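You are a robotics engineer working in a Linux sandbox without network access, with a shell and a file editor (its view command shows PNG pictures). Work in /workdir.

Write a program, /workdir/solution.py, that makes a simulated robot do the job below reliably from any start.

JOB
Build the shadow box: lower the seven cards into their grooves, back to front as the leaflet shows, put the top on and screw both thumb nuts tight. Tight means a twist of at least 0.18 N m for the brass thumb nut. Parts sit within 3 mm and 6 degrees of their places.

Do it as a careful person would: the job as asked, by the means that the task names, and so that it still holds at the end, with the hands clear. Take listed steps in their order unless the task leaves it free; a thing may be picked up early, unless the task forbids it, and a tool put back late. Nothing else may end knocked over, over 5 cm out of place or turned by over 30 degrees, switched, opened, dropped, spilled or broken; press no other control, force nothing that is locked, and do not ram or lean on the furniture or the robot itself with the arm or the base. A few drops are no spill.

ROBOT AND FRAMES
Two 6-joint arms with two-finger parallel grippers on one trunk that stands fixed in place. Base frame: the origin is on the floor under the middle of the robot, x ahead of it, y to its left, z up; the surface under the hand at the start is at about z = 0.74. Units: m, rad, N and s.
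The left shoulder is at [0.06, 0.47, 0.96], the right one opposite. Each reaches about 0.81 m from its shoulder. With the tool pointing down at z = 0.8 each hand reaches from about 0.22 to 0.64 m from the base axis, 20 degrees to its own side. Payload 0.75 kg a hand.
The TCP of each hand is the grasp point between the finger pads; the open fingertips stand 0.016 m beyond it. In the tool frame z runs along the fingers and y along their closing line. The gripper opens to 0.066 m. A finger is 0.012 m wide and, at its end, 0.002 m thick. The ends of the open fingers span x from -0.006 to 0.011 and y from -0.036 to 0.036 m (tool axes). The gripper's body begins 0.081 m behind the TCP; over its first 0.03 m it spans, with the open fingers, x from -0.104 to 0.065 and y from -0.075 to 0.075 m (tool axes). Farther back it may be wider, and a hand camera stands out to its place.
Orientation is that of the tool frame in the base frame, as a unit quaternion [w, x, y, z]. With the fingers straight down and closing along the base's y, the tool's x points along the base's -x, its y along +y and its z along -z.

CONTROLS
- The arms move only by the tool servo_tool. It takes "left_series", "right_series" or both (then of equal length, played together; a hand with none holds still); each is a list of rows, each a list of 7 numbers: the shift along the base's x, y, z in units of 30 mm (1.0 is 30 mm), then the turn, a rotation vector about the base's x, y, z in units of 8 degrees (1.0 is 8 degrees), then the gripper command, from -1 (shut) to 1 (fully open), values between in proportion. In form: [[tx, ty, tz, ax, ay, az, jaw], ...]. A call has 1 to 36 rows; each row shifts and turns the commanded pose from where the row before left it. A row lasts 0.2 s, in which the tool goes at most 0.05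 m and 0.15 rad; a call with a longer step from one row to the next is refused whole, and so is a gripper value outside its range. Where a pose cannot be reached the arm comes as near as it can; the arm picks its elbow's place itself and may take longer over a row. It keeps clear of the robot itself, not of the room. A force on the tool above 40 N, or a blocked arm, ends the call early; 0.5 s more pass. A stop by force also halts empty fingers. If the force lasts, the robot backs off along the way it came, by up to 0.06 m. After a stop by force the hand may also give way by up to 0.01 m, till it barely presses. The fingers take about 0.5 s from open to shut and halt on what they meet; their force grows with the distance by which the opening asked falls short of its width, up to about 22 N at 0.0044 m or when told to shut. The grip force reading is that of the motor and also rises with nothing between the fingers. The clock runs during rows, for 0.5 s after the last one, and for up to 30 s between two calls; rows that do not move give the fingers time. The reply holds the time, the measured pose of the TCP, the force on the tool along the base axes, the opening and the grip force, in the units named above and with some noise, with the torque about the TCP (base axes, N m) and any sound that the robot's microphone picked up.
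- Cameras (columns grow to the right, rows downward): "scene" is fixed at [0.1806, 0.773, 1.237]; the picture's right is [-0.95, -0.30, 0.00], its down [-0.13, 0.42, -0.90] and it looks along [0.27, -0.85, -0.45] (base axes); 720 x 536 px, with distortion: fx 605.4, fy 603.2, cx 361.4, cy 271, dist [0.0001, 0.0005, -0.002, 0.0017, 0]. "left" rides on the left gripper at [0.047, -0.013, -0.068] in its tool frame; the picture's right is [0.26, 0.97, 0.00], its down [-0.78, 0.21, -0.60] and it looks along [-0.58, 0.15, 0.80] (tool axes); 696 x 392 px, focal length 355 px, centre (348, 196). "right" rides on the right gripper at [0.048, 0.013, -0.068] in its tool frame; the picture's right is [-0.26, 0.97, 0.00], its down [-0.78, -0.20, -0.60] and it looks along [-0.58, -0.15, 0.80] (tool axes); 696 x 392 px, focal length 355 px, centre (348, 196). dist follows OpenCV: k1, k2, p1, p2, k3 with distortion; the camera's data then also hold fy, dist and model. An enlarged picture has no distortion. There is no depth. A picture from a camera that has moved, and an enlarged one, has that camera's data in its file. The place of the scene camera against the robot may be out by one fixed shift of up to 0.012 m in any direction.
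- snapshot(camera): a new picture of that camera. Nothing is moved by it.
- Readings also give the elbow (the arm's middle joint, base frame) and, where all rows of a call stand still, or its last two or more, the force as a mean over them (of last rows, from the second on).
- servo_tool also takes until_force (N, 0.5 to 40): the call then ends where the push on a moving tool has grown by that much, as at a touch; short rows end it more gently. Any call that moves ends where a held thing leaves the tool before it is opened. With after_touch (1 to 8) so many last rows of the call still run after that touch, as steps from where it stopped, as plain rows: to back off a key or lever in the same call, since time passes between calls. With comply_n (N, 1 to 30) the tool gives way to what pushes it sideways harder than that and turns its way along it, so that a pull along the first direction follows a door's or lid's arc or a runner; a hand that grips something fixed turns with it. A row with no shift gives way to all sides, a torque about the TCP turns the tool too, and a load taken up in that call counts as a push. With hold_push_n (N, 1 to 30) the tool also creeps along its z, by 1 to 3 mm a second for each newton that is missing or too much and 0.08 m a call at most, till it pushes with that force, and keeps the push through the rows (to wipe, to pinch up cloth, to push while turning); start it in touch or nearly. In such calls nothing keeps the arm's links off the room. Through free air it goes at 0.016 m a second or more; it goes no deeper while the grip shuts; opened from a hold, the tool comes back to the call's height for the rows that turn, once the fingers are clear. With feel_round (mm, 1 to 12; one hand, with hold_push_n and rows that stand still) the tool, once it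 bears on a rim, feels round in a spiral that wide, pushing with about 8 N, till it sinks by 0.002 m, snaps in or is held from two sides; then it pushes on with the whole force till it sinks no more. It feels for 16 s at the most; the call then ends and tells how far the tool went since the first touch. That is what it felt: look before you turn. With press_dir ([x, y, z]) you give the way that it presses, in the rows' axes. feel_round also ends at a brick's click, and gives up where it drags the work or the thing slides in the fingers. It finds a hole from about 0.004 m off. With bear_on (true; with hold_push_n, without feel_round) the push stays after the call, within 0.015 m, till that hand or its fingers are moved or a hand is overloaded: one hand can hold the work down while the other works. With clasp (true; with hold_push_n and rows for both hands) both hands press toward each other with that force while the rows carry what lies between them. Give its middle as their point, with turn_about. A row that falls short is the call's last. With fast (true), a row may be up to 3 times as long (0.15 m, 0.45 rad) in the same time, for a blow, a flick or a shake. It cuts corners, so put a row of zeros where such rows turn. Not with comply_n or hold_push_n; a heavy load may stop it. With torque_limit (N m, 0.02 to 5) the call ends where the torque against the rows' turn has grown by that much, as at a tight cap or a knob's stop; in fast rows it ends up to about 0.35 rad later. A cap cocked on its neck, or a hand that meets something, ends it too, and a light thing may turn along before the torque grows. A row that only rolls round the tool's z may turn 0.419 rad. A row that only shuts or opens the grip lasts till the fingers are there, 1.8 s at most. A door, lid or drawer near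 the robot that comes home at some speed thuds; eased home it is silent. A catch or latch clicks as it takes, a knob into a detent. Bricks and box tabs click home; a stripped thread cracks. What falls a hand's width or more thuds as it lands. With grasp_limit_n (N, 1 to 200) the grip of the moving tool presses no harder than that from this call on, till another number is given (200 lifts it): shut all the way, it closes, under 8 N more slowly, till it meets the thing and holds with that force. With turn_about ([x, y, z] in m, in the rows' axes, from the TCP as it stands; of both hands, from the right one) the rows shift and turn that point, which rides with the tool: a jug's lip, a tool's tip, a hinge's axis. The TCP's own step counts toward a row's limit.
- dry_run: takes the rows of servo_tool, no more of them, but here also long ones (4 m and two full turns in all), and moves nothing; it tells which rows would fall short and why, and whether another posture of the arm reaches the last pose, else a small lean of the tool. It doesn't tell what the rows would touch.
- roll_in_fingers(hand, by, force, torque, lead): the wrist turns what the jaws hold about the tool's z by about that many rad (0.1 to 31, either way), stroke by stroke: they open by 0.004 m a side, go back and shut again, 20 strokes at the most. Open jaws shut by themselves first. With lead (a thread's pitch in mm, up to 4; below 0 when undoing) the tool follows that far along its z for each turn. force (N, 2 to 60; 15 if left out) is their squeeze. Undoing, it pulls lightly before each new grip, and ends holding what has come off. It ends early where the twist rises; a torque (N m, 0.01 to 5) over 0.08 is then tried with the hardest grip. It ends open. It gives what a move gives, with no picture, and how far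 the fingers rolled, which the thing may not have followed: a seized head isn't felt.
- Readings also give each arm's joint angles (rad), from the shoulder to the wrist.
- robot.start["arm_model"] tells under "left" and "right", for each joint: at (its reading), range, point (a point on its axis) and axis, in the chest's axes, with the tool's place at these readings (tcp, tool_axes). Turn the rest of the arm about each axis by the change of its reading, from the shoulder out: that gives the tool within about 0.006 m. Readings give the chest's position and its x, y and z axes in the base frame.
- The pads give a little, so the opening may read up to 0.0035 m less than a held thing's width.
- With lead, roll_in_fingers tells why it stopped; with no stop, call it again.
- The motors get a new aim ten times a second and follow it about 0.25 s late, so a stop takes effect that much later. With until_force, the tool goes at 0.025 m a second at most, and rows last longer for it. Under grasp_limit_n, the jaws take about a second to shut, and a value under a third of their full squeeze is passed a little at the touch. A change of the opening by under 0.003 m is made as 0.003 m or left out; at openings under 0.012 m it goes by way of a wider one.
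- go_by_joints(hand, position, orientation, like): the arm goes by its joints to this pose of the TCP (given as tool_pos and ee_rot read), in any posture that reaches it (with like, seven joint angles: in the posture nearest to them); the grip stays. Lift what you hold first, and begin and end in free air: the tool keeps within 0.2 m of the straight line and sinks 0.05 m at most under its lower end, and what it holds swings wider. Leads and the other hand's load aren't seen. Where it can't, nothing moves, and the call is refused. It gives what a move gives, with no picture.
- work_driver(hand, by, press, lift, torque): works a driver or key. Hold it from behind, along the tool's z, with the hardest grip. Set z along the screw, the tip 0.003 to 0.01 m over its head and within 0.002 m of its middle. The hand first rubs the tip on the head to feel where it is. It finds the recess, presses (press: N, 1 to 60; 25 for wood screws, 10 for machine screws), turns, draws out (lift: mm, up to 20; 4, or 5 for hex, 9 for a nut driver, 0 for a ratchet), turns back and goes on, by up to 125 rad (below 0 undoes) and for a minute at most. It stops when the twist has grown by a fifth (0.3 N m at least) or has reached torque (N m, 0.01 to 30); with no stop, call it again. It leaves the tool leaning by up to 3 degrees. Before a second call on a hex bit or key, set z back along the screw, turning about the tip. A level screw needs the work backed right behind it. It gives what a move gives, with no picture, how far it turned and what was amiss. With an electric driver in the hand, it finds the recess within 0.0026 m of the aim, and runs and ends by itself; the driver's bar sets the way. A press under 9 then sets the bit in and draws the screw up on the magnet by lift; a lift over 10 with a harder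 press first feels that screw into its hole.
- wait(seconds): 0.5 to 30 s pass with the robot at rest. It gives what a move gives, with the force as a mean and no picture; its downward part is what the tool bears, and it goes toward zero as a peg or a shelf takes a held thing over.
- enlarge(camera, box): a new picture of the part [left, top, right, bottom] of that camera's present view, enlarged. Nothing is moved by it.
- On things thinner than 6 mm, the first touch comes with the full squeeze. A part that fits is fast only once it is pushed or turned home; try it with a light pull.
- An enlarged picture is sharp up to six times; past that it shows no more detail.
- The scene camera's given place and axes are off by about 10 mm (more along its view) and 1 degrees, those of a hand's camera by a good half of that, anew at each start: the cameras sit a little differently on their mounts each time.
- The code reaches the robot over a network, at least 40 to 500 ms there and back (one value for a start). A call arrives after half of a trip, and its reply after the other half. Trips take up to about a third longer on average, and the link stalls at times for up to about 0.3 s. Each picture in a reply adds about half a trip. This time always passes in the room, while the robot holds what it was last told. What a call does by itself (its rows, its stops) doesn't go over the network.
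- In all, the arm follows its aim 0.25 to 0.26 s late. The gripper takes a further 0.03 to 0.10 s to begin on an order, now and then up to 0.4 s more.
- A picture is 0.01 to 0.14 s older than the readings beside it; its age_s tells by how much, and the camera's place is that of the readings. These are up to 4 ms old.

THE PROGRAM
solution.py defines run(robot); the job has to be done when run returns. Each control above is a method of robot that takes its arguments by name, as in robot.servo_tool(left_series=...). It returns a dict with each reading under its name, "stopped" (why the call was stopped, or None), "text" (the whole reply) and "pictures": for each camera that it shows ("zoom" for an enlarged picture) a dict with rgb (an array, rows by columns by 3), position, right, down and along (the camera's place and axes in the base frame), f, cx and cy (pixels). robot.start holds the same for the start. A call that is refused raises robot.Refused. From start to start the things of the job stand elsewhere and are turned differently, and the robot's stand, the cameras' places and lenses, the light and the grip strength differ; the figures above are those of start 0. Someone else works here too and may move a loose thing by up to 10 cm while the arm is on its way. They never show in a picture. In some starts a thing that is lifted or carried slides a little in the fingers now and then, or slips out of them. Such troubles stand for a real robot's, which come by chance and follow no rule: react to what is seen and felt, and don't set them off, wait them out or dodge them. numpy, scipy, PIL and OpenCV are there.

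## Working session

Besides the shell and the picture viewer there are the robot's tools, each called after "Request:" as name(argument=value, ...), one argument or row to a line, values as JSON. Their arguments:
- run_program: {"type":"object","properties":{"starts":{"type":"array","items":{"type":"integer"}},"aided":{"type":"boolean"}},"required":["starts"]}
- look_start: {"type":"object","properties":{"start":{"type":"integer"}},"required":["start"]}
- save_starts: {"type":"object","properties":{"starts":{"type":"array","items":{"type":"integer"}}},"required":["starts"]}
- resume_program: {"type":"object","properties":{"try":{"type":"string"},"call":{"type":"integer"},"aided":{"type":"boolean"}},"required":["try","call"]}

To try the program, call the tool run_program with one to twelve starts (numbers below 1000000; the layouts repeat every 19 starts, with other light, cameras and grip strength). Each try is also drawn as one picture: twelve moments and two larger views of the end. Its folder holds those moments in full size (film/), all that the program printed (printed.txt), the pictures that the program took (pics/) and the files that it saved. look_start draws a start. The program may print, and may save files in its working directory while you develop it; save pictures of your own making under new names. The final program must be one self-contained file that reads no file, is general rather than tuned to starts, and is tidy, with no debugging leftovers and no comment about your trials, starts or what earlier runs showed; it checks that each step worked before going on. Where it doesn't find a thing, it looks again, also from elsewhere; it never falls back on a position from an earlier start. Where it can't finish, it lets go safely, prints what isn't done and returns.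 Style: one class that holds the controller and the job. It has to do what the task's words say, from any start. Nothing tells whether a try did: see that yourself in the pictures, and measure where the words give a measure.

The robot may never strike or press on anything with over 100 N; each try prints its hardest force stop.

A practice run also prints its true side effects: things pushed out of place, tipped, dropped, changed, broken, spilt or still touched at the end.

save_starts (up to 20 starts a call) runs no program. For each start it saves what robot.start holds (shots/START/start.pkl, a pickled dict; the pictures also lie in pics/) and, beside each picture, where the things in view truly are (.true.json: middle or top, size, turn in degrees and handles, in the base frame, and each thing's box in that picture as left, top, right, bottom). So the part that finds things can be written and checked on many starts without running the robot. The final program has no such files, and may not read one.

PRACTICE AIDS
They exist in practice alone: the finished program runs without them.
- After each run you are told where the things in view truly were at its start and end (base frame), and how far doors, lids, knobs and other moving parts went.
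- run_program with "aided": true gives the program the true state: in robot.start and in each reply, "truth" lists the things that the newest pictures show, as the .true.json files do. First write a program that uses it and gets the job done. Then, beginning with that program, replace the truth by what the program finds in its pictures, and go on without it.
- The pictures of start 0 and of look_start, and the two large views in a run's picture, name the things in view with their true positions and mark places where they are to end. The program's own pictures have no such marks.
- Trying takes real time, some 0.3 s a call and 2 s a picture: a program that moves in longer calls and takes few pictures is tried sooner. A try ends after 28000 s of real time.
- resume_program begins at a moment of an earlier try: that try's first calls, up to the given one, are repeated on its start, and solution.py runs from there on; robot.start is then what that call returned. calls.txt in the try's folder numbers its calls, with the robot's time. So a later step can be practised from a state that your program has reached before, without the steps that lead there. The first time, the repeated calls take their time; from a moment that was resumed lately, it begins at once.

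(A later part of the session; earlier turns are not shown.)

View /workdir/pics/a.png

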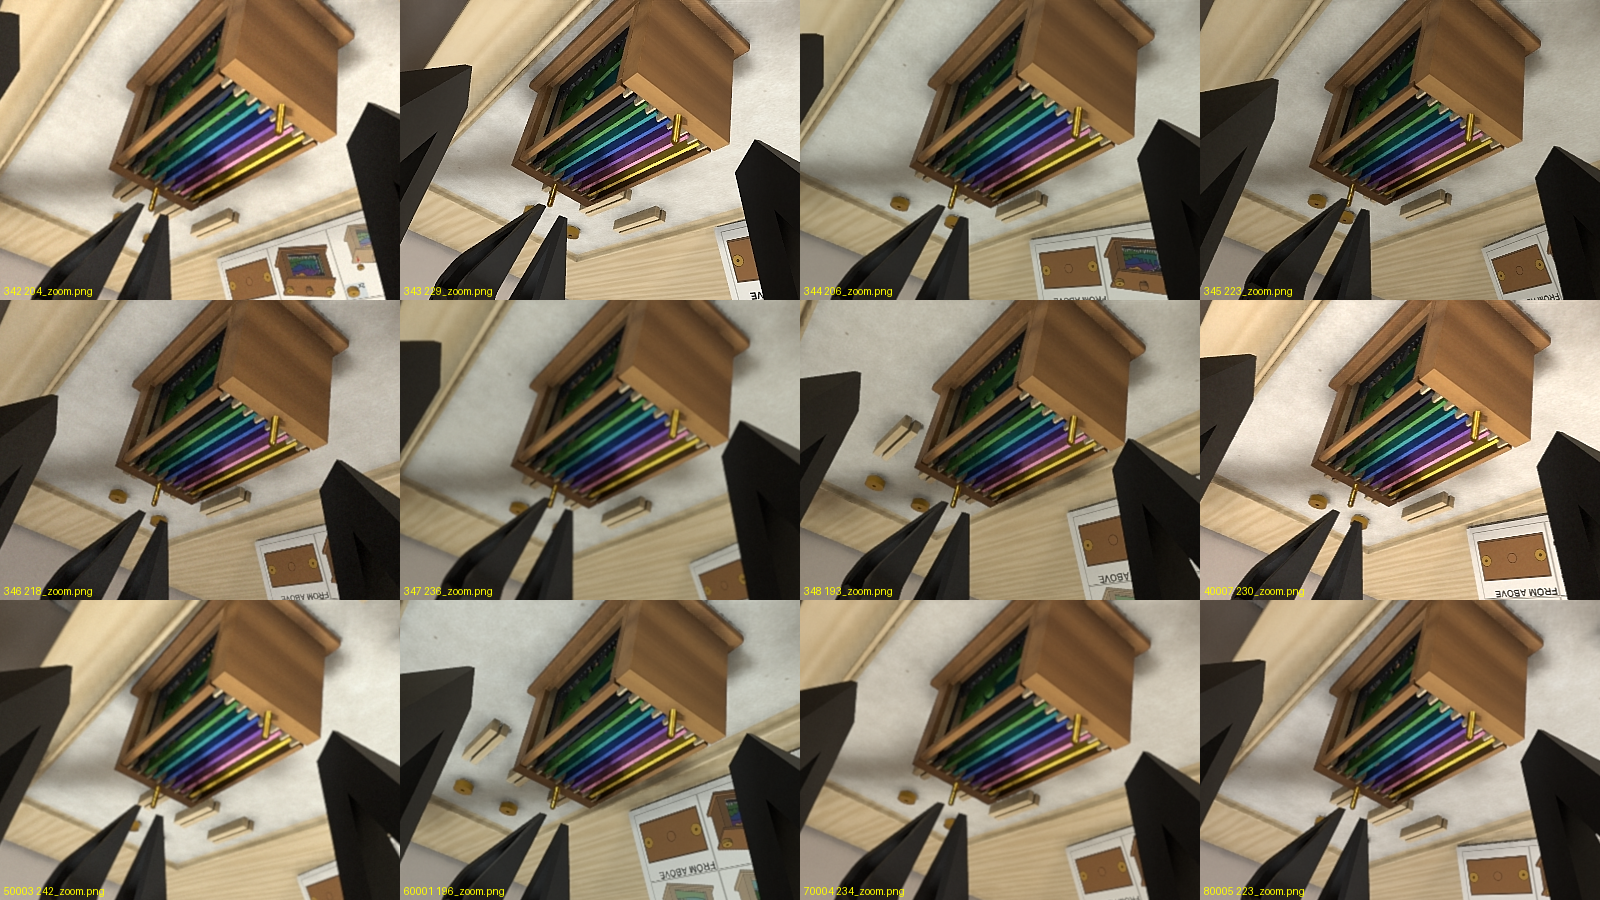

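View /workdir/runs/061_start348/film.png

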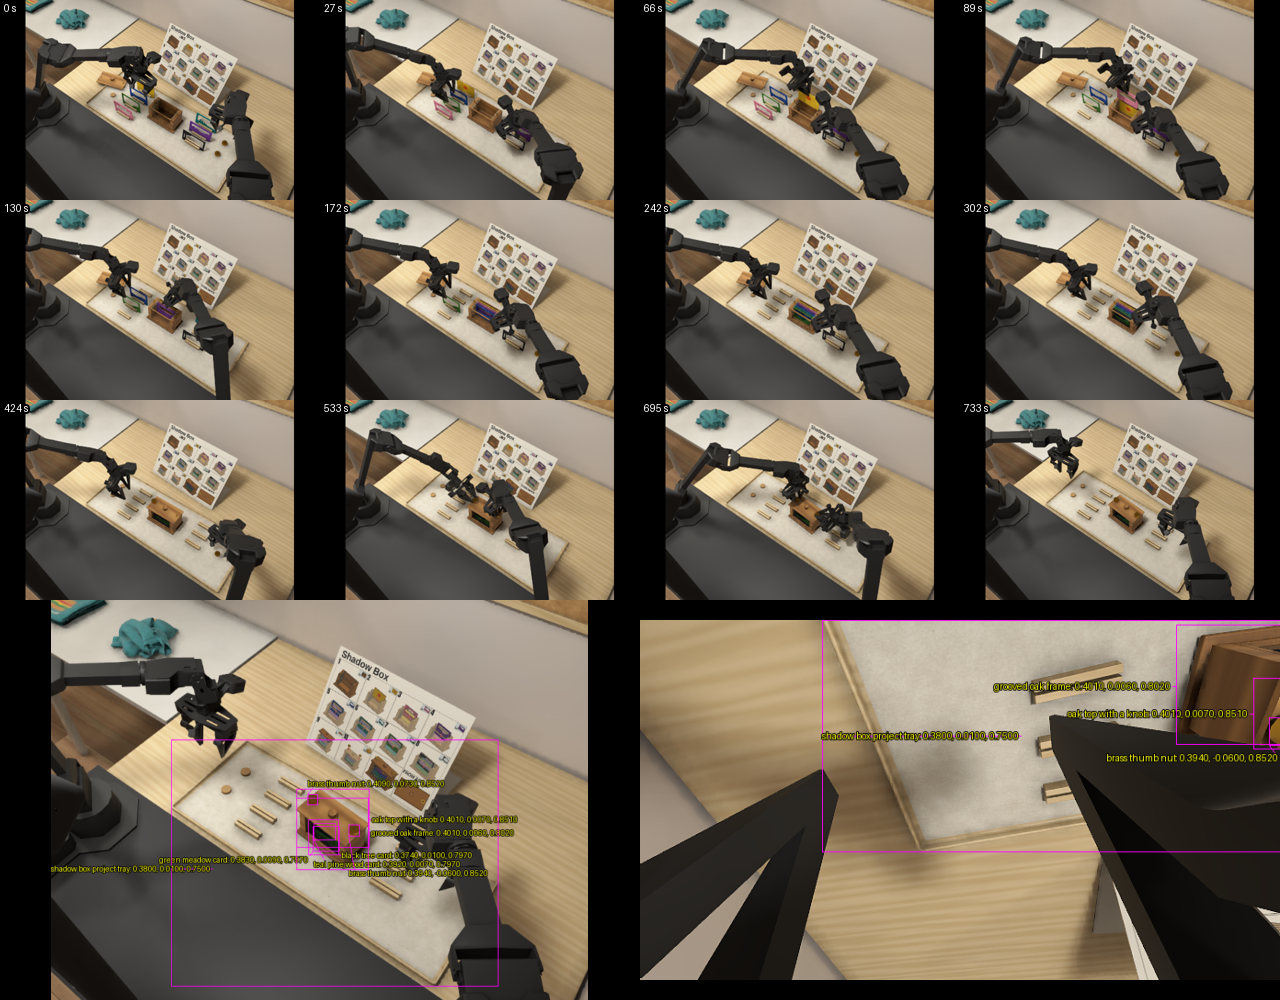

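```bash
cd /workdir && cmp solution.py dev/solution_v9.py && echo same && python3 -m py_compile solution.py && echo compiles && wc -l solution.py && grep -nE "truth|open\(|pickle|imwrite|np\.save|np\.load|^class |^def " solution.py
```

```text
same
compiles
1496 solution.py
63:class Trouble(Exception):
69:def rotmat(vector):
73:def rotvec(matrix):
77:def pose(place=(0, 0, 0), axes=np.eye(3)):
83:def shift(x=0, y=0, z=0):
87:def level(place, yaw):
91:def yaw_of(T):
95:def twist(step):
99:def pivot(point, turn):
103:def untwist(T):
107:def apply(T, points):
111:def unit(vectors):
115:def tool_pose(place, yaw, lean=(0, 0)):
120:def tool_angles(T):
127:def between(start, end, pace):
135:def forward(arm, angles):
147:def inverse(arm, goal, angles):
161:def loft(low, high, fine=False):
178:def rectangle(x, y, z):
182:def block(x, y, z, fine=False):
186:def cone(x, y, z, radii, fine=False, sides=16):
191:def with_edges(solid, count):
196:def model(solids, creases=True):
204:def frame_solids():
221:def top_solids(x=0, y=0, z=0):
226:def card_solid(x=0, z=0):
232:def finger_model(opening, whole=False):
242:def gap(shape, other, T):
267:def project(pic, points):
271:def hidden(shape, eye, points, margin):
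281:def edge_points(pic, shape, T, spacing, fine=True, blockers=()):
308:def sample(image, pixels):
312:def nearby_edges(pic, pixels, normals, reach):
335:def refine(pic, shape, T, spread, blockers=(), reaches=(8, 5, 3, 2)):
361:def edge_maps(pic):
377:def fit(pic, shape, guesses, radius, spread, blockers=(), slide=False, reaches=(8, 5, 3, 2), likeliest=4):
404:def fit_held(pic, shape, T, slips, *arguments, **options):
413:def soften(image):
417:def variant(pic, **changes):
421:def painted(pic, colour):
428:def silhouette(pic, shape, T, grow=0):
437:def painted_share(pic, shape, T):
443:class ShadowBox:
1495:def run(robot):
```

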